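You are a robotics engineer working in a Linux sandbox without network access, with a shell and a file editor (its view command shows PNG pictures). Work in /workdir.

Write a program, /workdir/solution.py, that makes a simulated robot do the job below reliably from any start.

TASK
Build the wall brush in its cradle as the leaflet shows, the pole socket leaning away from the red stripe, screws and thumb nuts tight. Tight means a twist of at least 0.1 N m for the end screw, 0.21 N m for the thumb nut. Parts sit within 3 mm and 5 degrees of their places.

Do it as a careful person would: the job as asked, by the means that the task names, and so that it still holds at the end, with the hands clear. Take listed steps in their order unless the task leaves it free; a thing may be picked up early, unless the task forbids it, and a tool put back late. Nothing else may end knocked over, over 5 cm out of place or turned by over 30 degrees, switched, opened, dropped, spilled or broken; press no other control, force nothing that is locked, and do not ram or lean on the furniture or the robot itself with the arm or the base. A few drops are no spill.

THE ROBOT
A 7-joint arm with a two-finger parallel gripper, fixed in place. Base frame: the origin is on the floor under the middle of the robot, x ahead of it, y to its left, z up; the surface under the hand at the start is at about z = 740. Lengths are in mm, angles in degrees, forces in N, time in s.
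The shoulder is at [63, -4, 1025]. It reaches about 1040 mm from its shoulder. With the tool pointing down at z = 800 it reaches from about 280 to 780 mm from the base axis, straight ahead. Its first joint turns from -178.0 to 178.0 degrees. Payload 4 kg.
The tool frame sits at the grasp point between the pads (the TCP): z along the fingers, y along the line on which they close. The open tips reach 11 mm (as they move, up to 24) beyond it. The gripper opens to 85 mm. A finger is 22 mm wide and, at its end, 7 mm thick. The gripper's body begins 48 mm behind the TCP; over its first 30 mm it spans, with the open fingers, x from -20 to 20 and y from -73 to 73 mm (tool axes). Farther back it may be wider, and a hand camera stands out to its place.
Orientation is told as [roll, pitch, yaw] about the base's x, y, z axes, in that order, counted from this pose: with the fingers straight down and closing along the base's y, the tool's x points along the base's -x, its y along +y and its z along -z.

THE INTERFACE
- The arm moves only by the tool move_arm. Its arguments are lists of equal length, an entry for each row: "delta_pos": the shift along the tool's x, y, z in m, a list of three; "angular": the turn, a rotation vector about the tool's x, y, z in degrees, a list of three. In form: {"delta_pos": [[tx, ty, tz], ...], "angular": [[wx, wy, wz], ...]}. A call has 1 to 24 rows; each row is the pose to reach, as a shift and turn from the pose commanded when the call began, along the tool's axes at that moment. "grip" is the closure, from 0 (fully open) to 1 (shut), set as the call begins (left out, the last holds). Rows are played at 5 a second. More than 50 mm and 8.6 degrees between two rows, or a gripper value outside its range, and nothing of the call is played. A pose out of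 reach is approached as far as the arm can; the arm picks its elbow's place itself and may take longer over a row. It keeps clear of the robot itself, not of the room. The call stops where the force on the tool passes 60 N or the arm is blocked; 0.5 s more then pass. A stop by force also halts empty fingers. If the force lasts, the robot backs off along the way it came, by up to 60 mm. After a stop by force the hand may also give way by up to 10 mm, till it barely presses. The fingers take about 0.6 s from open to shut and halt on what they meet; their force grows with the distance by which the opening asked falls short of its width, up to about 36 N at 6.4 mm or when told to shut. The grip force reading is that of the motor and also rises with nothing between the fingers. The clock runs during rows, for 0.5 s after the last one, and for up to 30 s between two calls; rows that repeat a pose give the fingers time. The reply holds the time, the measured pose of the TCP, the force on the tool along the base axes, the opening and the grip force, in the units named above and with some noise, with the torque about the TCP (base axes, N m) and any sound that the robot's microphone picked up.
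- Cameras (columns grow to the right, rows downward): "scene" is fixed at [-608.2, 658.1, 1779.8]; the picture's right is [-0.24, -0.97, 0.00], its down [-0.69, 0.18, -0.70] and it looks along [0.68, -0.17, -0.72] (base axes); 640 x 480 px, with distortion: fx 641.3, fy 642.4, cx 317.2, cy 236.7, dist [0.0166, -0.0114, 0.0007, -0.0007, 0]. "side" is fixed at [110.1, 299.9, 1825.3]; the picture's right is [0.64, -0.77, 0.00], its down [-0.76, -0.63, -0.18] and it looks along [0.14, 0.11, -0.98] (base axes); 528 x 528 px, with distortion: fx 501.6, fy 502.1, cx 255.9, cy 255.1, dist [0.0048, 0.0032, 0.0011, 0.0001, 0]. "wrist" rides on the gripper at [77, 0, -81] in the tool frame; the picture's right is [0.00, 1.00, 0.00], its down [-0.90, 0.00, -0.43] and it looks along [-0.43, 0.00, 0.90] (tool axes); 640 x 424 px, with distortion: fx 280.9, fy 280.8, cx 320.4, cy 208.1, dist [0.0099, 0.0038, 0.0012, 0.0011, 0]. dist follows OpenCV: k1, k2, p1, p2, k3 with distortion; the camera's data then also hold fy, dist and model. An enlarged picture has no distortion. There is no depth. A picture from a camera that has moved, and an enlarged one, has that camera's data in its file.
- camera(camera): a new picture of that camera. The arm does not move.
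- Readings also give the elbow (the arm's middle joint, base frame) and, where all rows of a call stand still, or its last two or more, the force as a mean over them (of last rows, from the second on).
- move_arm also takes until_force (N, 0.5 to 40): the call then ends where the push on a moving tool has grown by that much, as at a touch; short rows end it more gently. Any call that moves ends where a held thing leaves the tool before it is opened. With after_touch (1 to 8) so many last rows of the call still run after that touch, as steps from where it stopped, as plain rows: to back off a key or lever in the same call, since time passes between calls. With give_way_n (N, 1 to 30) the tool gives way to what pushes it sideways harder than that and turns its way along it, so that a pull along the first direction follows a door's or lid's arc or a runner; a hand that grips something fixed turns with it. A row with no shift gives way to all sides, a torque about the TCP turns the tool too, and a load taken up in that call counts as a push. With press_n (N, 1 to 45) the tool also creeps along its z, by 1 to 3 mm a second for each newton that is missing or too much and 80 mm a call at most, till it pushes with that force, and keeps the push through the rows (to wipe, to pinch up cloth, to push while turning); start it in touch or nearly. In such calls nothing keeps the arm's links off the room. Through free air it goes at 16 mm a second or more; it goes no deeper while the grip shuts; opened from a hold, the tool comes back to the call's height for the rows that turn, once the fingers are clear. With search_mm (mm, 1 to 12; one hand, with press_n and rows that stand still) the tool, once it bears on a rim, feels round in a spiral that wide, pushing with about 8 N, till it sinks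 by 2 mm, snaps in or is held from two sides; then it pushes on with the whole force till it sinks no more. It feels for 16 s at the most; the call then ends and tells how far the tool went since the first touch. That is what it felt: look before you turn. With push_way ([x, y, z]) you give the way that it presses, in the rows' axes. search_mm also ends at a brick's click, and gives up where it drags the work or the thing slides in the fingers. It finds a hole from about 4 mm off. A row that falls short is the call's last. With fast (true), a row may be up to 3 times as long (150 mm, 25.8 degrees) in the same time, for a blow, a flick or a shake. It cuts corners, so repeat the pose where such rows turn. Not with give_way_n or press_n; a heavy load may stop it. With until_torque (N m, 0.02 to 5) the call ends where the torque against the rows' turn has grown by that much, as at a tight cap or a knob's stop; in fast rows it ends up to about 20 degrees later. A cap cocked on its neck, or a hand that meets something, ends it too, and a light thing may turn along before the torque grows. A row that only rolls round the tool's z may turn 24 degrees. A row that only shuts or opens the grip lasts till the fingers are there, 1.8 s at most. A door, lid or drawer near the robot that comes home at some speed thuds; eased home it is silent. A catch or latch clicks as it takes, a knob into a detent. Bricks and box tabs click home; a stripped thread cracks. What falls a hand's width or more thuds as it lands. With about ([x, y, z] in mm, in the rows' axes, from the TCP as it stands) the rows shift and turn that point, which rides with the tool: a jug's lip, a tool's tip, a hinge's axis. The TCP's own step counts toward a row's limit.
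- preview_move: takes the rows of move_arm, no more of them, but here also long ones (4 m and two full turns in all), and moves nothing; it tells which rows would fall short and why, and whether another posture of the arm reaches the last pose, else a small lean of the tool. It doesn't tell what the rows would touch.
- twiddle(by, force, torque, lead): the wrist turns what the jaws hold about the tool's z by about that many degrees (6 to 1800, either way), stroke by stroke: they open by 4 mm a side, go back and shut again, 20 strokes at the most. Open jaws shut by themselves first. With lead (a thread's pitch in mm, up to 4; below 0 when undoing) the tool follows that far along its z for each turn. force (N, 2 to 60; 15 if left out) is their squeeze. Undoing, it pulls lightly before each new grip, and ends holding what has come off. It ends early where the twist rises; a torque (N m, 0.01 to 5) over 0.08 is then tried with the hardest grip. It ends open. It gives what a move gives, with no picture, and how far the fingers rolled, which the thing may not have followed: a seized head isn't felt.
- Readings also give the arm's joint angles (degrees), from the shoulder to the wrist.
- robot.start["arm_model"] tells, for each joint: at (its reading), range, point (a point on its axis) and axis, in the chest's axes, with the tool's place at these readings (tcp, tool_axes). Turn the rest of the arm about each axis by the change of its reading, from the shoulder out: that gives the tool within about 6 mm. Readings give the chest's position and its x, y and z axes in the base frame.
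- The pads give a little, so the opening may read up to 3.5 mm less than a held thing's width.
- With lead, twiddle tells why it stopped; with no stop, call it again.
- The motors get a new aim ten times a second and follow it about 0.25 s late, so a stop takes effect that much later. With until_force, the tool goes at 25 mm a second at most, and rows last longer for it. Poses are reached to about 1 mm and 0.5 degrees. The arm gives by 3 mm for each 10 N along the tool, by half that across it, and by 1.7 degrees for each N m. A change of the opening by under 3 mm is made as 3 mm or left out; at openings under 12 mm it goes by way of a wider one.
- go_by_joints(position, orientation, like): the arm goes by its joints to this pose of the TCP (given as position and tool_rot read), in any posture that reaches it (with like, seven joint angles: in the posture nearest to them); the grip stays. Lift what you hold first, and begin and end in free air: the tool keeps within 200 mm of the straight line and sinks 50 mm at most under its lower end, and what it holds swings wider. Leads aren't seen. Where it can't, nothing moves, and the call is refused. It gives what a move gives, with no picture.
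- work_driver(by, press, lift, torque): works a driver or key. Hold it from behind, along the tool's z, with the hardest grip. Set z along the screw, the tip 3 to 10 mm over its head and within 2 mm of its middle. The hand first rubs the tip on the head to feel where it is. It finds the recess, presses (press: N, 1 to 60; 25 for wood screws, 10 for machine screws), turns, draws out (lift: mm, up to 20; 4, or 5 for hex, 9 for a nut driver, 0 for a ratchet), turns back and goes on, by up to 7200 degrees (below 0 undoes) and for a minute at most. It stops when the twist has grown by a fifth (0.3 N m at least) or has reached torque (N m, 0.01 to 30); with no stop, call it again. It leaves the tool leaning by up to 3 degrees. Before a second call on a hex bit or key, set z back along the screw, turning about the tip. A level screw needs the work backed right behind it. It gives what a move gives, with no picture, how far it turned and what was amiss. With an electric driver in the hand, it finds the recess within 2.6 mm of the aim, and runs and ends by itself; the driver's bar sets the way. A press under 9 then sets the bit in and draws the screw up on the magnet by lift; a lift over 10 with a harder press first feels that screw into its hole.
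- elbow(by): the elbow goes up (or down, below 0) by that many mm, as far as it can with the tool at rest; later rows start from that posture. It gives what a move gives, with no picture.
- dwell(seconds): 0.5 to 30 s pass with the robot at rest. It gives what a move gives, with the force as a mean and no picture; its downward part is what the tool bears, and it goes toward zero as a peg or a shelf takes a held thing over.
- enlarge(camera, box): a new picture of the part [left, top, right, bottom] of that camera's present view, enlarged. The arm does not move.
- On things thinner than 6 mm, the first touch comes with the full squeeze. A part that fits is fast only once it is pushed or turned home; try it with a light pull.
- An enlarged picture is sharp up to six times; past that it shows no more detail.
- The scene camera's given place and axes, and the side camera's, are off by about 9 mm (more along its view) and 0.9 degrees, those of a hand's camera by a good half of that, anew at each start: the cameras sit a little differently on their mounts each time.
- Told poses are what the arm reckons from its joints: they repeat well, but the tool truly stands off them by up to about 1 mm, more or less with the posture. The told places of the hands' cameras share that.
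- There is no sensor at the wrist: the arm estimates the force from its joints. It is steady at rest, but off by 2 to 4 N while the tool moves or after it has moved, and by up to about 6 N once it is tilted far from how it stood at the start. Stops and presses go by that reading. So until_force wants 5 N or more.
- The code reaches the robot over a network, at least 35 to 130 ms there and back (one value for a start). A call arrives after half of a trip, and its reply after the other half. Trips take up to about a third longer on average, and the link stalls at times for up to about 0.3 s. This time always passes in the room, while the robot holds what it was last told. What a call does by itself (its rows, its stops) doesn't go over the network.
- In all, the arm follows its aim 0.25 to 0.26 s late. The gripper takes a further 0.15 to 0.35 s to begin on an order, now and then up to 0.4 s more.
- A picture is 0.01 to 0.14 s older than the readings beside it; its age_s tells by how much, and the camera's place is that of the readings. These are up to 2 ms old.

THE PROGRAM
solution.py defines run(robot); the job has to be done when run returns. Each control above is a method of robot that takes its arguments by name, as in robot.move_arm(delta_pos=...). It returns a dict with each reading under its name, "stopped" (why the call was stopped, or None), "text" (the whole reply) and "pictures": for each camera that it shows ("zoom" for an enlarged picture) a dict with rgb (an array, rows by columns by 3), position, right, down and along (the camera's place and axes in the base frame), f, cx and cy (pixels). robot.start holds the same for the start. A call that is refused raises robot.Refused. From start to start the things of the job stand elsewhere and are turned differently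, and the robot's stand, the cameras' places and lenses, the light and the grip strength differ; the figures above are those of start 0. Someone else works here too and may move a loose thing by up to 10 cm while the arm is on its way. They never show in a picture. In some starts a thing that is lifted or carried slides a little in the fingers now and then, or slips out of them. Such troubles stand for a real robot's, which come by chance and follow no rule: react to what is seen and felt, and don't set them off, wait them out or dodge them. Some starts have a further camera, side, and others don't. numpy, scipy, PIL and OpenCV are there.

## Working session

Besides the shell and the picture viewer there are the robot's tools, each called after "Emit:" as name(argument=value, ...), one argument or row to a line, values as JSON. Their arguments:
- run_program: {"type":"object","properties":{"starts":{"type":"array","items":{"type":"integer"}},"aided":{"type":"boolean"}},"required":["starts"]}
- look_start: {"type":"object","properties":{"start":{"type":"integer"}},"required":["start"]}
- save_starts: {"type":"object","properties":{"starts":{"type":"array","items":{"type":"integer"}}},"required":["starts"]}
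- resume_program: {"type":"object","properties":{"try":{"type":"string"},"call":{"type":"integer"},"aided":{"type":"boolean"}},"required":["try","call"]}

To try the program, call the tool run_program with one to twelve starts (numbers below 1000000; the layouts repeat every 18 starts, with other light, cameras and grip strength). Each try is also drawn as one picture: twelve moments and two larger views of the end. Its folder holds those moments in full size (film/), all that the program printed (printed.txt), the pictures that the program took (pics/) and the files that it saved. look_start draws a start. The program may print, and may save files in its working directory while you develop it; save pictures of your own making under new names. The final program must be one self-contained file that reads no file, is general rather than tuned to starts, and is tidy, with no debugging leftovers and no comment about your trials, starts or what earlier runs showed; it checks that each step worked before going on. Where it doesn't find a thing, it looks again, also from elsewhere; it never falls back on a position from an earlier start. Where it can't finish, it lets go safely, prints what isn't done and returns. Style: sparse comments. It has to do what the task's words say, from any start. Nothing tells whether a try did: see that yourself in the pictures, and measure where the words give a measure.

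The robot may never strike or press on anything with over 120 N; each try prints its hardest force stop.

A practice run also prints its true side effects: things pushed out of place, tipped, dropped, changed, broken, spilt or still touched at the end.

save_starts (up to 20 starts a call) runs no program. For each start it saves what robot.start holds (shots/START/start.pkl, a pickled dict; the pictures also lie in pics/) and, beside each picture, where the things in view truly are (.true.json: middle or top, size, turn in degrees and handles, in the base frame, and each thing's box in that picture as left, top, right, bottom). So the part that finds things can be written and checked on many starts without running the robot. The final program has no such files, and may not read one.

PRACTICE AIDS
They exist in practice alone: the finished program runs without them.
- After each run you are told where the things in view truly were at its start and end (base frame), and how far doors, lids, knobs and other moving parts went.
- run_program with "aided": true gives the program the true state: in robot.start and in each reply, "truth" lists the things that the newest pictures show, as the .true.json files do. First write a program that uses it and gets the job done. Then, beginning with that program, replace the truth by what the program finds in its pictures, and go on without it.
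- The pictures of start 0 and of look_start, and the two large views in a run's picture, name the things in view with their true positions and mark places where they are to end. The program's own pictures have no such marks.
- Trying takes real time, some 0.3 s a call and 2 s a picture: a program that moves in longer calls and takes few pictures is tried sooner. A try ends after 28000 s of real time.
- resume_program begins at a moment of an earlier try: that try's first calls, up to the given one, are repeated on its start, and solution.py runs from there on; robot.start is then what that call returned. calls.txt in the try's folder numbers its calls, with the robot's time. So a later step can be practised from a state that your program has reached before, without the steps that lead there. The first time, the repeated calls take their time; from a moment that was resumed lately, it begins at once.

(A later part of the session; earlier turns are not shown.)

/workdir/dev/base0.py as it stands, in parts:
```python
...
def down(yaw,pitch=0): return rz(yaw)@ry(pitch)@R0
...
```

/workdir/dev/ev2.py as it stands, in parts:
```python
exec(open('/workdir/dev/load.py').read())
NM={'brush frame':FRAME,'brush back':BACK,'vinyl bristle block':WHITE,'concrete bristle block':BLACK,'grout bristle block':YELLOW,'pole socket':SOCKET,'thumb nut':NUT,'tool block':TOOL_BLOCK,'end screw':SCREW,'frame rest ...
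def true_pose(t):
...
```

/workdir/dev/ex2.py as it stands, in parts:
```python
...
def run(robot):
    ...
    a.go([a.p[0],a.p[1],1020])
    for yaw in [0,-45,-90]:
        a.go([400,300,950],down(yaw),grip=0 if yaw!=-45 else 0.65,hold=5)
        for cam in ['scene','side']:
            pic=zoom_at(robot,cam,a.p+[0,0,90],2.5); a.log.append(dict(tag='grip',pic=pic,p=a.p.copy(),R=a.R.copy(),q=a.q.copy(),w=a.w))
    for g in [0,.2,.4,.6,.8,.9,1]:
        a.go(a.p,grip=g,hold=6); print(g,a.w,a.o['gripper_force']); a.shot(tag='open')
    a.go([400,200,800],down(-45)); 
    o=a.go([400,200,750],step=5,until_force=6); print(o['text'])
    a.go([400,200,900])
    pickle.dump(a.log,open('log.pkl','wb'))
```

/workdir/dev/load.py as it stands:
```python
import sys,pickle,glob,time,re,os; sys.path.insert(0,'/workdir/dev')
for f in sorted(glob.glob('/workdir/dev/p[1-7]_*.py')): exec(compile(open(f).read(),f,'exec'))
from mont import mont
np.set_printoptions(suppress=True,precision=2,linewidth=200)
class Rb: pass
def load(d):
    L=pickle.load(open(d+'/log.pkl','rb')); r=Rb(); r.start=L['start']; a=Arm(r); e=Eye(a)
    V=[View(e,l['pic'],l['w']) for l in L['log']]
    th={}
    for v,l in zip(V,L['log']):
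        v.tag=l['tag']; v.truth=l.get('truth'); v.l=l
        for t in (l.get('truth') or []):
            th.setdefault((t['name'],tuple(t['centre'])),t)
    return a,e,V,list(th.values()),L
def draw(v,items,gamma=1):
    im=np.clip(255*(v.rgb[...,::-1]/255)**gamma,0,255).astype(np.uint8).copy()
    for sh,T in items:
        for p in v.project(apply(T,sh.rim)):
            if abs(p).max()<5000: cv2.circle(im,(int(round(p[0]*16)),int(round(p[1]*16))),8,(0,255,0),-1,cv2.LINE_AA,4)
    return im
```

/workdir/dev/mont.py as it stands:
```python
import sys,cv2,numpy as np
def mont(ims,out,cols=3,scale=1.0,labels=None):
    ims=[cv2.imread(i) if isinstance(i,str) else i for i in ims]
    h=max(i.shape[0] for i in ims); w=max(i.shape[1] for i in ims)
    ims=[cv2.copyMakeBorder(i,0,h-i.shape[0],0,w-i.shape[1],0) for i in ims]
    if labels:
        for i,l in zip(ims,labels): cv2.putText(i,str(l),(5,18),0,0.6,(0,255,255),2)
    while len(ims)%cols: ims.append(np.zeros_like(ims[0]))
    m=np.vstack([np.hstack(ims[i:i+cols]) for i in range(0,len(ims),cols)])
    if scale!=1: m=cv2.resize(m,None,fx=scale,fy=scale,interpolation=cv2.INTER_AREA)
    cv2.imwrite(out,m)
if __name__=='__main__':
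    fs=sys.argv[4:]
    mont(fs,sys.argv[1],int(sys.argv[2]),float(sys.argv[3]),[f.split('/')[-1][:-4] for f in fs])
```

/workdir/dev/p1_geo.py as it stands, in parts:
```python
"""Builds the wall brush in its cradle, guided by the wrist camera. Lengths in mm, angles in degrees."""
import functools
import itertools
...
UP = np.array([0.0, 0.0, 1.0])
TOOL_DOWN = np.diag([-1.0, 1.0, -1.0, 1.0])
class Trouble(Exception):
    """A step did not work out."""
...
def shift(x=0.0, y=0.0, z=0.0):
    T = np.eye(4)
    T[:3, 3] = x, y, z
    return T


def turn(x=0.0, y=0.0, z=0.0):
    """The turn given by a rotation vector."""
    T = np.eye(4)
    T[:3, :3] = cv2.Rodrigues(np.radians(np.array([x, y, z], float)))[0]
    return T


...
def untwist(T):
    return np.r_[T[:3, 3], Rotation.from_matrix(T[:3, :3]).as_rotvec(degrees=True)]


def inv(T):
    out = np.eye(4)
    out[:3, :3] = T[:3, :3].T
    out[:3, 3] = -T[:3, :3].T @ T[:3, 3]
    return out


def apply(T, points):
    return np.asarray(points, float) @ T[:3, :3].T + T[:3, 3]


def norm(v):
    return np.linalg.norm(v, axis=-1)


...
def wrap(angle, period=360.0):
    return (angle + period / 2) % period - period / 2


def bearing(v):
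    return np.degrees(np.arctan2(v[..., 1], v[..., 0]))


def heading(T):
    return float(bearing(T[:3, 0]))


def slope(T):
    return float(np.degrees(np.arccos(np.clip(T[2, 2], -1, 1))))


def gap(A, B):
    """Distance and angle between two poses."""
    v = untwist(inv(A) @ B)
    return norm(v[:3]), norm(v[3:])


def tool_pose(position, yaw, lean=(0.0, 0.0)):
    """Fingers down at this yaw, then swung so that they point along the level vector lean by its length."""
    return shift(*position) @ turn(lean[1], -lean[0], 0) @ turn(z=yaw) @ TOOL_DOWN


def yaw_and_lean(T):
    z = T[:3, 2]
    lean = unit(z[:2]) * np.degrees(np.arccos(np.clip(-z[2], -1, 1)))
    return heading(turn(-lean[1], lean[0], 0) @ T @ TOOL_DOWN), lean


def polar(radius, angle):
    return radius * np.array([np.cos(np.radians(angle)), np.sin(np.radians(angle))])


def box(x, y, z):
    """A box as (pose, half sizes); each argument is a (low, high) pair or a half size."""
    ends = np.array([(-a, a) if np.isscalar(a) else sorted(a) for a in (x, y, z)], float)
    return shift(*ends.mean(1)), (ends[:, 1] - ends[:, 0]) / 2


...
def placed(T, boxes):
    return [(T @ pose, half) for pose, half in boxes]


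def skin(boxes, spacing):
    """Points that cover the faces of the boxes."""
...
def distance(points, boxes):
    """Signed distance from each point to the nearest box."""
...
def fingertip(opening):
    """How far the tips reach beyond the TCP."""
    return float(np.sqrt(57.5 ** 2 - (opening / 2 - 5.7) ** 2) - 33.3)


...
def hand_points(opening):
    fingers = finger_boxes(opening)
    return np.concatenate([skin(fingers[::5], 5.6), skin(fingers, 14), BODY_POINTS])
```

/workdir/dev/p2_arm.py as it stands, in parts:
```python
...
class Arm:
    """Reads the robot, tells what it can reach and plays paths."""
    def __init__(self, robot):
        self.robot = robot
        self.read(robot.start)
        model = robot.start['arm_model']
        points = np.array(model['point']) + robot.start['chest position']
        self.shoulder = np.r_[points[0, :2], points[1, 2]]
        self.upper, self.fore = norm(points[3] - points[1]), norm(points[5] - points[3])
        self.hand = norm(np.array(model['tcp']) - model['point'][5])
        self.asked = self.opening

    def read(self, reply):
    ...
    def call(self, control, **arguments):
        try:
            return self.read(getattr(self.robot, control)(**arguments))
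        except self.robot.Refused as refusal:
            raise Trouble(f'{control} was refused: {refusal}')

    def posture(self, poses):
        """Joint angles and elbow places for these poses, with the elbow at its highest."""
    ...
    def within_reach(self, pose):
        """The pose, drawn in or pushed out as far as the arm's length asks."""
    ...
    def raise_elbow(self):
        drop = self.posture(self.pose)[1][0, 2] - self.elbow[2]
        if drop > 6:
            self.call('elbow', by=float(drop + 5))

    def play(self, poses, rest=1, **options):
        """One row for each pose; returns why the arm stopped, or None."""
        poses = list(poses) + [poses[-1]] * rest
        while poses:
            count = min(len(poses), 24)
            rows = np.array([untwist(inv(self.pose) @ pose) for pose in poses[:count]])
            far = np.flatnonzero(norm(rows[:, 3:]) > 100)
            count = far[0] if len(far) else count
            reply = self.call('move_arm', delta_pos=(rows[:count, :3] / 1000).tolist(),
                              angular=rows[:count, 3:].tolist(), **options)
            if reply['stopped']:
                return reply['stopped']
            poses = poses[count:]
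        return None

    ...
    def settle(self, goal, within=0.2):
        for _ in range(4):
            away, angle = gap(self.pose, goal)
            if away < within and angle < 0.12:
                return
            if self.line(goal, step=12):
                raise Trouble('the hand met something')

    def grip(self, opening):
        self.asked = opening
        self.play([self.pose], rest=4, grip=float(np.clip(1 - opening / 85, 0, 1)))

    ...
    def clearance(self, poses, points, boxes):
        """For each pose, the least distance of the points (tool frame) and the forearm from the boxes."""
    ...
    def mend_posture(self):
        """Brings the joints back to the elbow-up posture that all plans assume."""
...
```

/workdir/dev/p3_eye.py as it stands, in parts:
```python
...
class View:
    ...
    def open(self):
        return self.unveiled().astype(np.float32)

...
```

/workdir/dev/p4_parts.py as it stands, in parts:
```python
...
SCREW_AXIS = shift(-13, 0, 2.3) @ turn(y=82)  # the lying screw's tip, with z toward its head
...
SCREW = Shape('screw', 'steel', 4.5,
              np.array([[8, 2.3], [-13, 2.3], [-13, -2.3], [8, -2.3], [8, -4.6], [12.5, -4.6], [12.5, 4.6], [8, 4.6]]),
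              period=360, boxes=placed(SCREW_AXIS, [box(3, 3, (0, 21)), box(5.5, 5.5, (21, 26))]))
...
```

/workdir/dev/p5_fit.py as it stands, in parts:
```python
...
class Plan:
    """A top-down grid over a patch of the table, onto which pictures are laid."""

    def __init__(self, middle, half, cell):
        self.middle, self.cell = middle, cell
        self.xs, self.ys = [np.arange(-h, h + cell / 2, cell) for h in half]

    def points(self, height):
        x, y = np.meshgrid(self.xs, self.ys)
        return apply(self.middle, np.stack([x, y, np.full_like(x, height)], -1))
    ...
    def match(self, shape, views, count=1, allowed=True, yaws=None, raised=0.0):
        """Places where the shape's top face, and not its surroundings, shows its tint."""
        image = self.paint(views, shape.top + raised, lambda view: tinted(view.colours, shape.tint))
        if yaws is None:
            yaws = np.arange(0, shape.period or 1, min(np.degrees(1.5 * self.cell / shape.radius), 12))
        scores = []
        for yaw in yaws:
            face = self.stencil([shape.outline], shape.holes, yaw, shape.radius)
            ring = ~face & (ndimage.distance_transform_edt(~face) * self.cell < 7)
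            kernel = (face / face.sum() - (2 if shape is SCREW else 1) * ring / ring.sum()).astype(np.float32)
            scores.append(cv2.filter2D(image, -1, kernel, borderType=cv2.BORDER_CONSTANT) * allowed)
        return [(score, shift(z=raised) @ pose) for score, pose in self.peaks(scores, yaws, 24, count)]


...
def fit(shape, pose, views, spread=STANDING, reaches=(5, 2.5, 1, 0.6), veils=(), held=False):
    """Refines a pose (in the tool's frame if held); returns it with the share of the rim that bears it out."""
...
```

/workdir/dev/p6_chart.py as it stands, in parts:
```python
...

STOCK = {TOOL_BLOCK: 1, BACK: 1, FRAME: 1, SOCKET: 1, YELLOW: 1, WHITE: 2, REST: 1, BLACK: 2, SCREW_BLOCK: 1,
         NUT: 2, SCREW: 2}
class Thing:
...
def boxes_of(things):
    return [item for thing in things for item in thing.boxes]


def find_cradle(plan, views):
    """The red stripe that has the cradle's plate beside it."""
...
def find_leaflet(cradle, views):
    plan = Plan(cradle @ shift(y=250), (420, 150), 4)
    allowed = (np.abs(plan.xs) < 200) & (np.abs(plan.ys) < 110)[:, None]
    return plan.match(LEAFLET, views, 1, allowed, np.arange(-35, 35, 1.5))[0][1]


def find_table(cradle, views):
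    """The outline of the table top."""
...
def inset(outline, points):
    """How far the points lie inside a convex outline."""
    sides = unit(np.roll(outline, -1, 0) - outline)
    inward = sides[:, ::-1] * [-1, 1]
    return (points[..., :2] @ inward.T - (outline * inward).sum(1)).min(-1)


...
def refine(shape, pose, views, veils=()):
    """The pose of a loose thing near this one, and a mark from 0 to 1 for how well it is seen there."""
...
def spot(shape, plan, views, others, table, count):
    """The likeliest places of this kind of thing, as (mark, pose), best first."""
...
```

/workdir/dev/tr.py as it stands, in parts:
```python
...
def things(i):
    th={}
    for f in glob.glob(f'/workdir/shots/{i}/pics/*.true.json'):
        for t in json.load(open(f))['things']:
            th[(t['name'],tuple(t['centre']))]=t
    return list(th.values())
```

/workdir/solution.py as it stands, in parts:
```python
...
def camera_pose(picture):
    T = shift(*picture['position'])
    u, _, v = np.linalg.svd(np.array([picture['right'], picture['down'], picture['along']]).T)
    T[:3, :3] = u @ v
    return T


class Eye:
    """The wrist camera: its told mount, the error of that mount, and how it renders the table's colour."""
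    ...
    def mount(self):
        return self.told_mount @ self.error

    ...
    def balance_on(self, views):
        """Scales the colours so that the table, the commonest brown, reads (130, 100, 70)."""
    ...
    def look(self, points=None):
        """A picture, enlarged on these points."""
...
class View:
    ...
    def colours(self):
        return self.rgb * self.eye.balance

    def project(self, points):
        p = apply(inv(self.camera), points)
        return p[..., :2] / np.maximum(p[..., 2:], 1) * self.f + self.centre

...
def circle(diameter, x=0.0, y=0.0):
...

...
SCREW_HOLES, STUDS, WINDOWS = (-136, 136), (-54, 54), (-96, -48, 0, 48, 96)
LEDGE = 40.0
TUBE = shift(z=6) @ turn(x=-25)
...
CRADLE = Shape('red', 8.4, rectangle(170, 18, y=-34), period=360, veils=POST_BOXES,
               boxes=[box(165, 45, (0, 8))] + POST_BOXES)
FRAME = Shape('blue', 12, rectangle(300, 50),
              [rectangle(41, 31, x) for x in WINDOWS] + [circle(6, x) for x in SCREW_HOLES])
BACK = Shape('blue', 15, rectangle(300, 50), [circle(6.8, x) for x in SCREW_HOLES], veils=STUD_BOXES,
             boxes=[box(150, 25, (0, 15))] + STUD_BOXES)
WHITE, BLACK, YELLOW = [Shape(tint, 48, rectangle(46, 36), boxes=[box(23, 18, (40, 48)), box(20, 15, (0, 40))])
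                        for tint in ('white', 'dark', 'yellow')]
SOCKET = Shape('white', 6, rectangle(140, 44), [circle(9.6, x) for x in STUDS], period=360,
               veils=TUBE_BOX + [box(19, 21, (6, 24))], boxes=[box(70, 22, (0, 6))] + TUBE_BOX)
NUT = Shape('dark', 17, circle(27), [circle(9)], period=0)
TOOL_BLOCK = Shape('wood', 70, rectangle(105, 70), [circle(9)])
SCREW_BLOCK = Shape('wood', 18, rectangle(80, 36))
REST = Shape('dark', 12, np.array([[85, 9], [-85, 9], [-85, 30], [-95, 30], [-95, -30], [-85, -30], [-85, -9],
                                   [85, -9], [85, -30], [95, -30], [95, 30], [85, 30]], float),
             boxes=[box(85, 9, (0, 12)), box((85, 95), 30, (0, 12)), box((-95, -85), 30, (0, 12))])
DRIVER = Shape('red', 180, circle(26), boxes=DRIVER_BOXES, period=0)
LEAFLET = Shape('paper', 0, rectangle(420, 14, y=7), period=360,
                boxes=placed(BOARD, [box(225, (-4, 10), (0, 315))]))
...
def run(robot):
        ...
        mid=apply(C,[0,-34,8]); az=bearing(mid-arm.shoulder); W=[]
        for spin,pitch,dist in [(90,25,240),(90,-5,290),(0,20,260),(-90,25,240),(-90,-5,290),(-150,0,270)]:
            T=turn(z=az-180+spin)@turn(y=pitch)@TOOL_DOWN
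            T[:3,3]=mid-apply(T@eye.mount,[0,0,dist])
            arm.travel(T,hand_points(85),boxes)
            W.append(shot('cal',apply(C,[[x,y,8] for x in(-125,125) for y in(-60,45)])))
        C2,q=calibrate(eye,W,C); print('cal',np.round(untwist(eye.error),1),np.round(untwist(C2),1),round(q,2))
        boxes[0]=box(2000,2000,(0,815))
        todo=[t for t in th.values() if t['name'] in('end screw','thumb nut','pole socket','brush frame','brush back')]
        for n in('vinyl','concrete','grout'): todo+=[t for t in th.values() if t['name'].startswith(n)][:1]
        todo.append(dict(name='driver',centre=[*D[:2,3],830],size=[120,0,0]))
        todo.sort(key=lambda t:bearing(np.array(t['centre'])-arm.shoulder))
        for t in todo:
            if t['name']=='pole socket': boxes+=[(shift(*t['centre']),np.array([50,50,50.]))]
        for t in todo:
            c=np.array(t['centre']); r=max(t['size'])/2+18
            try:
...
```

```bash
cd /workdir; sed -i 's/borderType=cv2.BORDER_CONSTANT/borderType=cv2.BORDER_REPLICATE/' dev/p5_fit.py
python3 - <<'E'
s=open('dev/p2_arm.py').read()
s=s.replace("        self.asked = self.opening\n","        self.asked, self.load = self.opening, None\n")
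s=s.replace('''        try:
            return self.read(getattr(self.robot, control)(**arguments))
        except self.robot.Refused as refusal:
            raise Trouble(f'{control} was refused: {refusal}')
''','''        try:
            reply = self.read(getattr(self.robot, control)(**arguments))
        except self.robot.Refused as refusal:
            raise Trouble(f'{control} was refused: {refusal}')
        if self.load is not None and self.opening < self.load - 3.5:
            self.load = None
            raise Trouble('it slipped from the fingers')
        return reply
''')
s=s.replace('''        self.asked = opening
''','''        self.asked, self.load = opening, None
''')
open('dev/p2_arm.py','w').write(s)
E
cat > dev/p7_bench.py <<'E'


# ---------------------------------------------------------------- looking about

def surround(point, radius):
    return np.asarray(point) + radius * np.r_[np.eye(3)[:2], -np.eye(3)[:2]]


class Bench:
    """Knows what stands where, moves the hand between these things and looks for them."""

    def __init__(self, robot):
        self.arm = Arm(robot)
        self.eye = Eye(self.arm)
        self.things, self.cradle, self.outline = [], None, None
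        self.level, self.unknown = TABLE_TOP, TALLEST
        self.held, self.in_hand = None, None

    def others(self, *without):
        return [thing for thing in self.things if thing is not self.held and thing not in without]

    def obstacles(self, *without, sunk=0.0):
        return boxes_of(self.others(*without)) + [box(3000, 3000, (0, self.level + self.unknown - sunk))]

    def bulk(self):
        """Points on the hand and on what it holds."""
        points = hand_points(self.arm.opening)
        if self.held:
            points = np.r_[points, skin(placed(self.in_hand, self.held.shape.boxes), 14)]
        return points

    def travel(self, goal):
        self.arm.travel(goal, self.bulk(), self.obstacles())

    def view_of(self, shape, pose, margin=10.0):
        corners = skin(placed(pose, [(centre, half + margin) for centre, half in shape.boxes]), 40)
        return self.eye.look(corners)

    def vantage(self, point, away, skip=0):
        """A free pose from which the camera looks steeply down on the point."""
        arm, sight = self.arm, apply(turn(y=-18), UP)
        outward, now = bearing(point - arm.shoulder), yaw_and_lean(arm.pose)[0]
        choices = []
        for spin, out, side in itertools.product(range(-120, 121, 30), range(0, 50, 8), (-12, 0, 12)):
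            yaw, lean = outward - 180 + spin, polar(out, outward) + polar(side, outward + 90)
            pose = tool_pose((0, 0, 0), yaw, lean)
            pose[:3, 3] = point - apply(pose, self.eye.mount[:3, 3] + away * sight)
            slant = np.degrees(np.arccos(-(pose[:3, :3] @ sight)[2]))
            choices.append((slant + 0.3 * norm(lean) + 0.06 * abs(wrap(yaw - now)), pose))
        poses = np.array([pose for _, pose in sorted(choices, key=lambda choice: choice[0])])
        points, boxes = self.bulk(), self.obstacles()
        free = (pose for pose in poses[arm.slack(poses) > 3] if arm.clearance(pose, points, boxes)[0] > 25)
        for pose in itertools.islice(free, skip, None):
            return pose
        raise Trouble('there is no place to look from')

    def survey(self, radius=560.0, side=-90.0):
        """Pictures of the whole table, taken along an arc."""
        arm, views = self.arm, []
        bearings = self.middle + np.linspace(-42, 58, 7) * -np.sign(side) + 16 * (side > 0) * 0
        if abs(wrap(bearing(arm.pose[:3, 3] - arm.shoulder) - bearings[0])) > 50:
            bearings = bearings[::-1]
        for angle in bearings:
            pose = tool_pose([*(arm.shoulder[:2] + polar(radius, angle)), self.level + 340], angle + side)
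            self.travel(pose)
            views.append(self.eye.look(apply(pose, [[160, -350, 340], [160, 350, 340], [-200, 0, 340]])))
        return views

    def get_bearings(self):
        """Finds the cradle, calibrates the camera on its stripe and charts the table."""
        arm, scene = self.arm, self.arm.robot.start['pictures']['scene']
        rgb, camera = scene['rgb'].astype(float), camera_pose(scene)
        rows, cols = np.nonzero((rgb[..., 2] > 1.5 * rgb[..., 0]) & (rgb[..., 2] > 40))
        rays = np.c_[cols - scene['cx'], rows - scene['cy'], np.full(len(rows), scene['f'])] @ camera[:3, :3].T
        blue = camera[:3, 3] + rays * ((self.level + 15 - camera[2, 3]) / rays[:, 2:]) - arm.shoulder
        blue = blue[norm(blue[:, :2]) < 950]
        self.middle = bearing(np.median(blue, 0) if len(blue) > 50 else arm.pose[:3, 3] - arm.shoulder)
        arm.line(shift(z=max(self.level + 350 - arm.pose[2, 3], 1)) @ arm.pose)
        arm.raise_elbow()
        arm.mend_posture()
        for radius, side in SURVEYS:
            self.things, self.unknown, self.eye.error = [], TALLEST, np.eye(4)
            views = self.survey(radius, side)
            self.eye.balance_on(views)
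            plan = Plan(shift(*arm.shoulder[:2], self.level) @ turn(z=self.middle - 90) @ shift(y=560), (600, 380), 3)
            try:
                cradle = find_cradle(plan, views)
                self.things = [Thing(LEAFLET, find_leaflet(cradle, views)),
                               Thing(DRIVER, plan.match(DRIVER, views)[0][1])]
                self.unknown = 100.0
                cradle = self.calibrate(cradle)
            except Trouble as trouble:
                print(f'{trouble}; looking again')
                continue
            self.cradle, self.level = Thing(CRADLE, cradle, built=True), cradle[2, 3]
            self.things, self.unknown = [self.cradle], 0.0
            return self.chart(views)
        raise Trouble('the cradle was not found')

    def calibrate(self, cradle):
        stripe, views = apply(cradle, [0, -34, 8]), []
        facing = bearing(stripe - self.arm.shoulder) - 180
        for spin, pitch, away in [(90, 25, 240), (90, -5, 290), (0, 20, 260), (-90, 25, 240), (-90, -5, 290),
                                  (-150, 0, 270)]:
            pose = turn(z=facing + spin) @ turn(y=pitch) @ TOOL_DOWN
            pose[:3, 3] = stripe - apply(pose @ self.eye.mount, [0, 0, away])
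            if self.arm.slack(pose)[0] > 1 and self.arm.clearance(pose, self.bulk(), self.obstacles())[0] > 15:
                self.travel(pose)
                views.append(self.eye.look(apply(cradle, [[x, y, 8] for x in (-125, 125) for y in (-60, 45)])))
        cradle, share = calibrate(self.eye, views, cradle)
        note('calibrated', untwist(self.eye.error), untwist(cradle), share, len(views))  #dev
        if share < 0.6 or len(views) < 4:
            raise Trouble('the stripe was not seen well')
        return cradle

    def chart(self, views):
        """Replaces what is known of the loose things by what these pictures show."""
        cradle = self.cradle.pose
        self.outline = find_table(cradle, views)
        self.things = [thing for thing in self.things if thing.built or thing is self.held]
        self.things.append(Thing(LEAFLET, find_leaflet(cradle, views)))
        for shape, count in STOCK.items():
            count -= sum(thing.shape is shape for thing in self.things)
            if count:
                plan = Plan(cradle @ shift(y=-20), (620, 330), 3 if shape.radius > 20 else 2)
                found = spot(shape, plan, views, self.others(), self.outline, count)
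                note('chart', shape.name, [round(mark, 2) for mark, _ in found], *[err(shape, pose) for _, pose in found[:count]])  #dev
                for mark, pose in found[:count]:
                    if mark > (0.12 if shape is SCREW else 0.4):
                        self.things.append(Thing(shape, pose))
                        if shape is TOOL_BLOCK and not any(thing.shape is DRIVER for thing in self.things):
                            self.things.append(Thing(DRIVER, pose @ shift(z=6)))

    def sight(self, thing):
        """Looks at a loose thing from here; True if it is about where it was thought to be."""
        view = self.view_of(thing.shape, thing.pose)
        veils = boxes_of(self.others(thing))
        pose, mark = refine(thing.shape, thing.pose, [view], veils)
        note('sight', thing.shape.name, mark, untwist(inv(thing.pose) @ pose), err(thing.shape, pose), show=(view, thing.shape, pose))  #dev
        if mark > 0.45:
            thing.pose = pose
        return mark > 0.45

    def search(self, thing):
        """Looks round the place from which a thing has gone; it is forgotten if it is not there."""
        self.things.remove(thing)
        shape, middle = thing.shape, np.r_[thing.place[:2], self.level]
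        for skip in (0, 9):
            self.unknown = 100.0
            try:
                self.travel(self.vantage(middle, 330, skip))
            finally:
                self.unknown = 0.0
            view = self.eye.look(surround(middle, 130 + shape.radius))
            plan = Plan(shift(*middle), [135 + shape.radius] * 2, 3 if shape.radius > 20 else 1.5)
            found = spot(shape, plan, [view], self.others(), self.outline, 1)
            note('search', shape.name, [round(mark, 2) for mark, _ in found])  #dev
            if found and found[0][0] > (0.2 if shape is SCREW else 0.55):
                thing.pose = found[0][1]
                self.things.append(thing)
                return

    def loose(self, shape):
        """The nearest thing of this kind that is not built in yet."""
        for arc in SURVEYS + [None]:
            found = [thing for thing in self.things if thing.shape is shape and not thing.built]
            if found:
                return min(found, key=lambda thing: norm(thing.place - self.cradle.place))
            if arc:
                self.chart(self.survey(*arc))
        raise Trouble(f'no {shape.name} was found')
E
sed -i 's/ \* -np.sign(side) + 16 \* (side > 0) \* 0/ * -np.sign(side)/' dev/p7_bench.py
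python3 - <<'E'
s=open('/workdir/dev/p6_chart.py').read()
s=s.replace("STOCK = {","TABLE_TOP, TALLEST = 740.0, 280.0\nSURVEYS = [(560, -90), (620, 90), (500, -90)]\nSTOCK = {")
open('/workdir/dev/p6_chart.py','w').write(s)
E
cat > dev/p8_hand.py <<'E'


# ---------------------------------------------------------------- grasps

Grasp = collections.namedtuple('Grasp', 'pose width cost final')


def pinch(width, floor, spin, lean, x=0.0):
    """The tool's pose in a part's frame, with the lowest corner of the fingers at the height of floor."""
    tips = shift(x, 0, floor + 11 * abs(np.sin(np.radians(lean)))) @ turn(z=spin) @ turn(y=lean) @ TOOL_DOWN
    return tips @ shift(z=-fingertip(width))


def grasps(shape):
    """Ways to hold a part; those that are not final only serve to fetch it nearer."""
    def tilted(lean):
        return abs(lean) * (1 if lean > 0 else 1.6)

    if shape in (FRAME, BACK):
        return [Grasp(pinch(50, 2, spin, lean, x), 50, tilted(lean) + abs(x) / 3, True)
                for spin in (0, 180) for lean in range(-24, 33, 4) for x in (0, -12, 12, -24, 24, -40, 40)
                if shape is FRAME or abs(x) < 30]
    if shape is SOCKET:
        return [Grasp(TUBE @ shift(z=66) @ turn(z=spin) @ turn(y=lean) @ TOOL_DOWN, 30,
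                      0.3 * abs(wrap(spin - 90, 180)) + 0.3 * tilted(lean)
                      + 0.5 * slope(TUBE @ turn(z=spin) @ turn(y=lean)), True)
                for spin in range(0, 360, 15) for lean in range(-45, 46, 5)]
    if shape is NUT:
        return [Grasp(pinch(28, 3, spin, lean), 28, tilted(lean), lean == 0)
                for spin in range(0, 360, 15) for lean in (0, 6, 12, 18, 26, -8, -16)]
    if shape is SCREW:
        return [Grasp(screw_pinch(spin, lean), 11, abs(lean + 8) + 20 * (spin == 0), spin == 180 and -16 <= lean <= 4)
                for spin in (0, 180) for lean in range(-28, 37, 4)]
    if shape is DRIVER:
        return [Grasp(shift(z=160) @ turn(z=spin) @ TOOL_DOWN, 28, 0, True) for spin in range(0, 360, 60)]
    return [Grasp(pinch(46 if spin % 180 else 36, 41, spin, lean), 46 if spin % 180 else 36, tilted(lean),
                  spin % 180 == 0 and -16 <= lean <= 28)
            for spin in range(0, 360, 90) for lean in range(-28, 41, 4)]


def screw_pinch(spin, lean):
    """The pads take the head near their edge, so that the shank stands clear of them."""
    pose, head = pinch(11, 0.8, spin, lean), apply(SCREW_AXIS, [0, 0, 22.7])
    return shift(x=(apply(inv(pose), head)[0] + 4.5 * (spin == 180)) / pose[0, 0]) @ pose


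def turned(shape, pose):
    """The poses of a part that are as good as this one."""
    if shape is SCREW:
        return [pose @ SCREW_AXIS @ turn(z=angle) @ inv(SCREW_AXIS) for angle in range(0, 360, 10)]
    step = 15 if shape is NUT else shape.period or 360
    return [pose @ turn(z=angle) for angle in range(0, 360, step)]


# ---------------------------------------------------------------- taking and putting

SPARE = 16.0


class Handler(Bench):
    """Takes things up and puts them down."""

    def hover(self, shape, pose, grasp):
        """The tool's pose before it goes down to the grasp."""
        return pose @ grasp.pose @ shift(z=-(58 if shape in (SOCKET, DRIVER) else 42))

    def pickings(self, thing, pose, choices):
        """Those grasps that the arm can make on the thing at this pose, each with a cost."""
        arm, boxes = self.arm, self.obstacles(thing, sunk=10)
        tools = np.array([[pose @ grasp.pose, self.hover(thing.shape, pose, grasp)] for grasp in choices])
        slack = arm.slack(tools).reshape(-1, 2).min(1)
        out = []
        for i in sorted(np.flatnonzero(slack > 2), key=lambda i: choices[i].cost)[:90]:
            way = [tools[i, 0], tools[i, 0] @ shift(z=-20), tools[i, 1]]
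            room = arm.clearance(way, hand_points(choices[i].width + SPARE), boxes).min()
            if room > 1:
                out.append((choices[i].cost + 3 * max(8 - room, 0) + max(10 - slack[i], 0), choices[i]))
        return out

    def choose(self, pickings, targets, boxes, limit=160):
        """The best grasp and target, as (cost, grasp, target), or None."""
        if not pickings:
            return None
        pairs = [(cost, grasp, target) for cost, grasp in pickings for target in targets]
        tools = np.array([target @ grasp.pose for _, grasp, target in pairs])
        slack = np.minimum(self.arm.slack(tools), self.arm.slack(shift(z=45) @ tools))
        costs = np.array([pair[0] for pair in pairs]) + 0.7 * np.maximum(20 - slack, 0)
        best = None
        for i in [i for i in np.argsort(costs) if slack[i] > 3][:limit]:
            if best and costs[i] > best[0]:
                break
            _, grasp, target = pairs[i]
            room = self.arm.clearance([tools[i], shift(z=45) @ tools[i]], hand_points(grasp.width + 10), boxes).min()
            cost = costs[i] + 2 * max(14 - room, 0)
            if room > 2 and (not best or cost < best[0]):
                best = cost, grasp, target
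        return best

    def free_places(self, thing):
        """Poses on the bare table that are easy to reach, the best first."""
        plan = Plan(self.cradle.pose, (460, 260), 20)
        points = plan.points(0).reshape(-1, 3)
        boxes = boxes_of(self.others(thing))
        room = np.min([distance(points + UP * z, boxes) for z in (5, 45, 90)], 0)
        room = np.minimum(room, inset(self.outline, points))
        small = min(thing.shape.radius, 30)
        cost = (np.maximum(small + 50 - room, 0) * 4 + np.abs(norm((points - self.arm.shoulder)[:, :2]) - 560)
                + 0.25 * norm(points - thing.place))
        cloud = skin(thing.shape.boxes, 12)
        for point in points[[i for i in np.argsort(cost) if room[i] > small + 12][:40]]:
            poses = [shift(*point) @ turn(z=yaw) for yaw in range(0, 360, 20)]
            yield [pose for pose in poses if distance(apply(pose, cloud), boxes).min() > 12
                   and inset(self.outline, apply(pose, cloud)).min() > 0]

    def plan(self, thing, targets):
        """A grasp and where to go with it: one of the targets, or first a place on the table."""
        choices, base = grasps(thing.shape), [other for other in self.things if other.built and other.shape is not SOCKET]
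        finals = [grasp for grasp in choices if grasp.final]
        beyond = self.obstacles(thing, *base) + self.bulwarks(thing.shape, base)
        direct = self.choose(self.pickings(thing, thing.pose, finals), targets, beyond)
        note('plan', thing.shape.name, direct and (round(direct[0]), untwist(direct[1].pose @ TOOL_DOWN)))  #dev
        if direct and direct[0] < 60:
            return direct[1], direct[2], True
        pickings = self.pickings(thing, thing.pose, choices)
        for places in self.free_places(thing) if pickings else ():
            options = []
            for place in places:
                first = self.choose(pickings, [place], self.obstacles(thing, sunk=16), 12)
                then = first and self.choose(self.pickings(thing, place, sorted(finals, key=lambda g: g.cost)[:30]),
                                             targets, beyond)
                if then and (not direct or then[0] < direct[0] - 20):
                    options.append((first[0] + 2 * then[0], first[1], place))
            if options:
                return min(options, key=lambda option: option[0])[1:] + (False,)
        if direct:
            return direct[1], direct[2], True
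        raise Trouble(f'the {thing.shape.name} cannot be reached')

    def bulwarks(self, shape, base):
        """What of the brush is in the hand's way as this part goes on."""
        return boxes_of(base if shape in (SCREW, DRIVER) else [])

    def take(self, shape, targets):
        """Grips a loose part so that it can go to one of the targets, and returns that target."""
        arm = self.arm
        for _ in range(8):
            thing = self.loose(shape)
            grasp, target, direct = self.plan(thing, targets)
            planned = thing.pose
            if abs(arm.asked - grasp.width - SPARE) > 1:
                arm.grip(grasp.width + SPARE)
            self.travel(self.hover(shape, thing.pose, grasp))
            if not self.sight(thing):
                self.search(thing)
            elif gap(planned, thing.pose)[0] < 6 and (gap(planned, thing.pose)[1] < 12 or shape is NUT):
                self.pick(thing, grasp)
                if direct:
                    return target
                self.set_down(target)
        raise Trouble(f'the {shape.name} could not be taken')

    def pick(self, thing, grasp):
        arm, goal = self.arm, thing.pose @ grasp.pose
        arm.line(self.hover(thing.shape, thing.pose, grasp) @ shift(z=8), rest=0)
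        if arm.line(goal, step=4, until_force=9):
            raise Trouble(f'the fingers met something at the {thing.shape.name}')
        arm.settle(goal)
        arm.grip(0)
        note('pick', thing.shape.name, arm.opening, arm.reply['gripper_force'], arm.force, untwist(inv(goal) @ arm.pose))  #dev
        if not -4 < arm.opening - grasp.width < 2:
            arm.grip(grasp.width + SPARE)
            raise Trouble(f'the fingers did not close on the {thing.shape.name}')
        self.held, self.in_hand, arm.load = thing, inv(arm.pose) @ thing.pose, arm.opening
        self.in_hand = inv(grasp.pose) @ np.eye(4)
        arm.line(arm.within_reach(shift(z=82 if thing.shape is DRIVER else 14) @ arm.pose), step=6)

    def tool_for(self, pose):
        return pose @ inv(self.in_hand)

    def check_hold(self):
        """Measures how the part sits in the fingers."""
        shape = self.held.shape
        view = self.view_of(shape, self.arm.pose @ self.in_hand, 6)
        pose, share = fit(shape, self.in_hand, [view], (1.5, 1.5, 0.5, 0.5, 0.5, 1), held=True)
        loose, better = fit(shape, self.in_hand, [view], (5, 5, 5, 8, 8, 8), (7, 4, 2, 1, 0.6), held=True)
        note('hold', shape.name, share, untwist(inv(self.in_hand) @ pose), better, untwist(inv(self.in_hand) @ loose), err(shape, self.arm.pose @ pose), show=(view, shape, view.tool @ pose))  #dev
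        if better > share + 0.2:
            pose, share = loose, better
        if share < 0.35:
            raise Trouble(f'the {shape.name} is not seen in the fingers')
        self.in_hand = pose

    def lower(self, target, force=8.0):
        """Sinks the part straight onto the target till it bears; returns how far it stays above."""
        arm, goal = self.arm, self.tool_for(target)
        height = arm.pose[2, 3] - goal[2, 3]
        steps = np.r_[np.arange(height - 3, 3, -3), np.arange(min(3, height - 0.5), -4, -0.8)]
        stopped = arm.play([shift(z=z) @ goal for z in steps], until_force=force)
        note('lower', self.held.shape.name, stopped and stopped[:30], arm.force, untwist(inv(target) @ arm.pose @ self.in_hand))  #dev
        return arm.pose[2, 3] - goal[2, 3]

    def release(self, pose):
        arm, thing = self.arm, self.held
        thing.pose, self.held = pose, None
        arm.grip(arm.opening + 12)
        arm.line(arm.within_reach(arm.pose @ shift(z=-(58 if thing.shape in (SOCKET, DRIVER) else 30))), step=10)
        return thing

    def set_down(self, place):
        """Puts the part on the bare table."""
        self.travel(self.arm.within_reach(self.tool_for(shift(z=22) @ place)))
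        self.arm.line(self.tool_for(shift(z=9) @ place))
        self.lower(place)
        self.release(place)
E
cat > dev/p9_job.py <<'E'


# ---------------------------------------------------------------- the job

class Job(Handler):
    def built(self, shape):
        return [thing for thing in self.things if thing.shape is shape and thing.built]

    def remeasure(self, thing, around=None, spread=(2, 2, 0.05, 0.02, 0.02, 0.6)):
        """Fits a built part afresh from where the hand is."""
        view = self.view_of(thing.shape, thing.pose) if around is None else self.eye.look(around)
        veils = boxes_of(self.others(thing, self.cradle))
        if self.held:
            veils += placed(self.arm.pose @ self.in_hand, self.held.shape.boxes)
        pose, share = fit(thing.shape, thing.pose, [view], spread, (4, 2, 1, 0.6), veils)
        note('remeasure', thing.shape.name, share, untwist(inv(thing.pose) @ pose), err(thing.shape, pose), show=(view, thing.shape, pose))  #dev
        if share > 0.4:
            thing.pose = pose
        return share > 0.4

    def alike(self, shape, pose, like):
        return min(turned(shape, pose), key=lambda other: gap(other, like)[1])

    def lay_frame(self):
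        target = self.take(FRAME, turned(FRAME, self.cradle.pose @ shift(z=LEDGE)))
        self.travel(self.tool_for(shift(z=26) @ target))
        self.check_hold()
        self.arm.settle(self.tool_for(shift(z=14) @ target))
        if self.lower(target) > 2:
            raise Trouble('the frame did not go into the cradle')
        frame = self.release(self.cradle.pose @ shift(z=LEDGE))
        frame.built = True
        self.remeasure(frame)

    def set_block(self, shape, x):
        frame = self.built(FRAME)[0]
        target = self.take(shape, turned(shape, frame.pose @ shift(x, 0, 12 - 40)))
        self.travel(self.tool_for(shift(z=64) @ target))
        self.arm.settle(self.tool_for(shift(z=54) @ target))
        self.check_hold()
        self.remeasure(frame, surround(apply(frame.pose, [x, 0, 12]), 80))
        target = self.alike(shape, frame.pose @ shift(x, 0, 12 - 40), target)
        self.arm.settle(self.tool_for(shift(z=43) @ target))
        if self.lower(target) > 2:
            raise Trouble('the block did not go into its window')
        block = self.release(target)
        block.built = True
        self.remeasure(block)

    def lay_back(self):
        frame = self.built(FRAME)[0]
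        target = self.take(BACK, turned(BACK, frame.pose @ shift(z=12)))
        self.travel(self.tool_for(shift(z=30) @ target))
        self.check_hold()
        self.arm.settle(self.tool_for(shift(z=12) @ target))
        if self.lower(target) > 2:
            raise Trouble('the back did not go onto the frame')
        back = self.release(frame.pose @ shift(z=12))
        back.built = True
        self.travel(self.vantage(back.place, 280))
        self.remeasure(back)

    def steps(self):
        blocks = zip((WHITE, BLACK, YELLOW, BLACK, WHITE), WINDOWS)
        return ([('finding the parts', self.get_bearings), ('the frame', self.lay_frame)]
                + [(f'the {shape.name} at {x}', functools.partial(self.set_block, shape, x)) for shape, x in blocks]
                + [('the back', self.lay_back)])
E
cat > dev/devrun.py <<'E'


import pickle, base64, time, traceback
np.set_printoptions(suppress=True, precision=1, linewidth=200)
NM={'brush frame':FRAME,'brush back':BACK,'vinyl bristle block':WHITE,'concrete bristle block':BLACK,'grout bristle block':YELLOW,'pole socket':SOCKET,'thumb nut':NUT,'tool block':TOOL_BLOCK,'end screw':SCREW,'frame rest':REST,'screw block':SCREW_BLOCK,'leaflet':LEAFLET,'cross screwdriver':DRIVER}
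SHAPES={s.name:s for s in list(NM.values())+[CRADLE]}
DEV=dict(n=0,truth=[],log=[],shown=0)
def err(shape,pose):
    c=[t for t in DEV['truth'] if NM.get(t['name']) is shape]
    if not c: return ''
    pts=skin(shape.boxes,50); mid=apply(pose,(pts.min(0)+pts.max(0))/2)
    t=min(c,key=lambda t:norm(mid-t['centre']))
    return f"[true {np.array(t['centre'])-mid} y{wrap(t['yaw']-heading(pose),shape.period or 1e-9):.0f} t{t['tilt']}]"
def note(*a,show=None):
    line=f"{DEV['n']} "+' '.join(f'{x:.2f}' if isinstance(x,(float,np.floating)) else str(x) for x in a)
    open('notes.txt','a').write(line+'\n')
    if show:
        v,sh,T=show; im=np.clip(v.colours[...,::-1],0,255).astype(np.uint8).copy()
        for p in v.project(apply(T,sh.rim)):
            if abs(p).max()<5000: cv2.circle(im,(int(round(p[0]*16)),int(round(p[1]*16))),10,(0,255,0),-1,cv2.LINE_AA,4)
        cv2.imwrite(f"fit_{DEV['n']:04d}_{a[0]}.jpg",im)
class Proxy:
    def __init__(s,robot): s._r=robot; s.start=robot.start; s.Refused=robot.Refused
    def __getattr__(s,name):
        f=getattr(s._r,name)
        def g(**k):
            DEV['n']+=1
            r=f(**k)
            if r.get('truth') and r.get('pictures'): DEV['truth']=r['truth']
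            if name not in('move_arm','enlarge','elbow'): note(name,k,r['text'][:900].replace('\n',' | '))
            elif r.get('stopped') and 'until_force' not in k: note('stopped',r['stopped'])
            for l in r['text'].split('\n'):
                if 'sound' in l or 'thud' in l or 'click' in l: note('sound',l[:200])
            return r
        return g
def dump(job,i):
    st=dict(i=i,n=DEV['n'],things=[(t.shape.name,t.pose,t.built) for t in job.things],error=job.eye.error,balance=job.eye.balance,
            outline=job.outline,level=job.level,middle=job.middle,asked=job.arm.asked,load=job.arm.load,
            held=job.things.index(job.held) if job.held else None,in_hand=job.in_hand,extra=getattr(job,'extra',None),
            start={k:(v if k!='pictures' else {'wrist':dict(v['wrist'],rgb=v['wrist']['rgb'].shape)}) for k,v in job.arm.robot.start.items() if k!='truth'})
    pickle.dump(st,open(f"ck_{DEV['n']:04d}_{i}.pkl",'wb'))
def restore(robot,st):
    now=robot.start; s=st['start']; s['pictures']['wrist']['rgb']=np.zeros(s['pictures']['wrist']['rgb'],np.uint8)
    robot.start=s; job=Job(robot)
    if now.get('position') is not None: job.arm.read(now)
    job.things=[Thing(SHAPES[n],p,b) for n,p,b in st['things']]; job.cradle=job.things[0]
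    job.eye.error,job.eye.balance,job.outline,job.level,job.middle,job.unknown=st['error'],st['balance'],st['outline'],st['level'],st['middle'],0.0
    job.arm.asked,job.arm.load,job.in_hand=st['asked'],st['load'],st['in_hand']; job.held=None if st['held'] is None else job.things[st['held']]
    DEV['n']=st['n']; return job
def run(robot):
    robot=Proxy(robot); first=0
    if STATE: st=pickle.loads(base64.b64decode(STATE)); job=restore(robot,st); first=st['i']
    else: job=Job(robot)
    DEV['job']=job
    if 'experiment' in globals(): return experiment(job)
    for i,(name,step) in enumerate(job.steps()):
        if i<first or i>=LAST: continue
        t0=time.time()
        try: job.attempt(name,step) if hasattr(job,'attempt') else step()
        except Trouble as e:
            print('FAILED',name,e); note('FAILED',name,e); dump(job,i); return
        note('== done',name,job.arm.reply.get('clock'),round(time.time()-t0)); dump(job,i+1)
E
cat > dev/build.py <<'E'
"""build.py final | dev [last] [ck.pkl] [experiment.py]"""
import sys,glob,base64
src=''.join(open(f).read() for f in sorted(glob.glob('/workdir/dev/p[1-9]*_*.py')))
if sys.argv[1]=='final':
    src=''.join(l for l in src.splitlines(True) if not l.rstrip().endswith('#dev'))
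else:
    a=sys.argv[2:]; last=[int(x) for x in a if x.isdigit()]; ck=[x for x in a if x.endswith('.pkl')]; ex=[x for x in a if x.endswith('.py')]
    src+=open('/workdir/dev/devrun.py').read()+f"\nLAST={last[0] if last else 99}\nSTATE={base64.b64encode(open(ck[0],'rb').read()) if ck else None!r}\n"
    for e in ex: src+=open(e).read()
compile(src,'solution.py','exec'); open('/workdir/solution.py','w').write(src)
E
sed -i 's/^import functools/import collections\nimport functools/' dev/p1_geo.py
sed -i "s#p\[1-7\]_\*.py#p[1-9]*_*.py#" dev/load.py
python3 dev/build.py dev
```

```text
(no output)
```

Emit:
run_program(
  starts=[0],
  aided=true,
)

```text
start 0: the program ran to its end; ended at 124 s after 81 calls; force stops 0; side effects: wb vinyl is still touched; picture: runs/007_start0/film.png
truly, at the start (base frame, mm): brush frame middle [269.0, 416.0, 756.0], turned -97.0 degrees; vinyl bristle block middle [109.0, 766.0, 764.0], turned -71.0 degrees; concrete bristle block middle [152.0, 620.0, 764.0], turned 30.0 degrees; grout bristle block middle [74.0, 546.0, 764.0], turned -140.0 degrees; concrete bristle block middle [70.0, 640.0, 764.0], turned -22.0 degrees; vinyl bristle block middle [269.0, 762.0, 764.0], turned -131.0 degrees; brush back middle [448.0, 543.0, 758.0], turned -29.0 degrees; pole socket middle [657.0, 241.0, 788.0], turned 66.0 degrees; end screw middle [378.0, 308.0, 744.0], turned 86.0 degrees; thumb nut middle [424.0, 222.0, 749.0], turned -158.0 degrees; end screw middle [504.0, 199.0, 744.0], turned -138.0 degrees; thumb nut middle [402.0, 162.0, 749.0], turned 50.0 degrees; cross screwdriver middle [556.0, 122.0, 841.0], turned 51.0 degrees; screw block middle [481.0, 269.0, 749.0], turned -45.0 degrees; frame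 rest middle [237.0, 378.0, 746.0], turned -45.0 degrees; tool block middle [557.0, 123.0, 775.0], turned 51.0 degrees
truly, at the end (base frame, mm): brush frame middle [329.0, 469.0, 786.0], turned -45.0 degrees; vinyl bristle block middle [109.0, 766.0, 764.0], turned -71.0 degrees; concrete bristle block middle [152.0, 620.0, 764.0], turned 30.0 degrees; grout bristle block middle [74.0, 546.0, 764.0], turned -140.0 degrees; concrete bristle block middle [70.0, 640.0, 764.0], turned -22.0 degrees; vinyl bristle block middle [261.0, 537.0, 830.0], turned 135.0 degrees; brush back middle [448.0, 543.0, 758.0], turned -29.0 degrees; pole socket middle [657.0, 241.0, 788.0], turned 66.0 degrees; end screw middle [377.0, 308.0, 744.0], turned 146.0 degrees; thumb nut middle [424.0, 222.0, 749.0], turned -158.0 degrees; end screw middle [504.0, 199.0, 744.0], turned -138.0 degrees; thumb nut middle [402.0, 162.0, 749.0], turned 50.0 degrees; frame rest middle [237.0, 378.0, 746.0], turned -45.0 degrees; leaflet middle [512.0, 756.0, 873.0], turned -48.0 degrees; screw block middle [481.0, 269.0, 749.0], turned -45.0 degrees
FAILED the white block at -96 the white block is not seen in the fingers
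```

```bash
cd /workdir/runs/007_start0; cat notes.txt; tail -5 calls.txt | cut -c1-250; python3 ../../dev/mont.py ../../pics/a.png 3 1 fit_*.jpg
```

```text
36 calibrated [-5.3  2.6 -3.4 -0.2 -0.6  0.5] [328.6 469.  740.8  -0.   -0.  -45.6] 0.98 6
36 chart tool block [0.63, 0.29, 0.25, 0.19] 
36 chart back [0.73, 0.54, 0.51, 0.45] [true [-0.4  2.5 -0.3] y0 t0]
36 chart frame [0.65, 0.45, 0.39, 0.38] [true [0.8 2.1 0.8] y1 t7]
36 chart socket [0.71, 0.38, 0.29, 0.28] [true [ 1.5  2.1 -0.5] y1 t0]
36 chart yellow block [0.79, 0.24, 0.21, 0.13] [true [ 0.5  1.2 -0.8] y1 t0]
36 chart white block [0.83, 0.78, 0.33, 0.31, 0.3] [true [-2.6  3.3 -0.8] y1 t0] [true [-2.3  2.  -0.8] y0 t0]
36 chart frame rest [0.65, 0.21, 0.21, 0.2] [true [ 1.6 -0.6 -0.8] y0 t0]
36 chart black block [0.75, 0.7, 0.35, 0.3, 0.23] [true [-0.7  2.7 -0.8] y-0 t0] [true [-0.1  0.3 -0.8] y-1 t0]
36 chart screw block [0.73, 0.43, 0.41, 0.18] [true [ 0.5  0.  -0.8] y1 t0]
36 chart thumb nut [0.68, 0.68, 0.22, 0.21, 0.21] [true [ 2.  -1.  -0.3] y0 t0] [true [ 1.1 -0.2 -0.3] y0 t0]
36 chart screw [0.33, 0.32, 0.22, 0.21, 0.19] [true [ 1.1  1.7 -2.1] y-176 t82] [true [ 0.6  0.6 -2.1] y-176 t82]
36 == done finding the parts None 79
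36 plan frame (4, array([ 12. ,   0. ,  22.9,   0. ,   0. , 180. ]))
42 sight frame 1.00 [ 1.  -0.6  1.6 -0.2 -0.3  0.1] [true [ 0.3  1.2 -0.9] y0 t7]
49 pick frame 50.40 36.10 [ 0.5 -0.5  1.2] [-0.4 -0.4  0.4  0.1  0.   0.2]
53 hold frame 0.95 [ 1.8 -0.9  0.5 -0.   0.1  0.4] 0.94 [ 1.9 -0.9  0.7  0.1  0.   0.4] [true [-0.3 -0.9 -0.9] y0 t1]
58 lower frame None [1.4 0.  6.1] [ 0.1 -0.8 -0.2 -0.2 -0.   0.1]
61 remeasure frame 1.00 [ 0.3 -0.3 -0.   0.   0.  -0.1] [true [ 0.4  0.4 -0.8] y1 t0]
61 == done the frame None 63
61 plan white block (16, array([ -6.3,   0. ,  66. , -25.1,   0. , 178.2]))
65 sight white block 1.00 [-0.8  2.2 -0.  -0.  -0.  -0.2] [true [-0.1  1.2 -0.7] y1 t0]
72 pick white block 36.00 35.50 [ 0.5 -0.3  0.5] [ 0.8  0.8 -0.2 -0.4 -0.   0. ]
81 hold white block 0.34 [ 1.7 -0.9 -0.1  0.1  0.1 -0. ] 0.36 [ 1.1 -0.6 -0.5  0.6  0.8 -0.1] [true [-0.6  1.3 -1. ] y1 t0]
81 FAILED the white block at -96 the white block is not seen in the fingers
77 121.0 s move_arm
78 121.9 s move_arm
79 122.8 s move_arm
80 123.8 s move_arm
81 123.8 s enlarge
```

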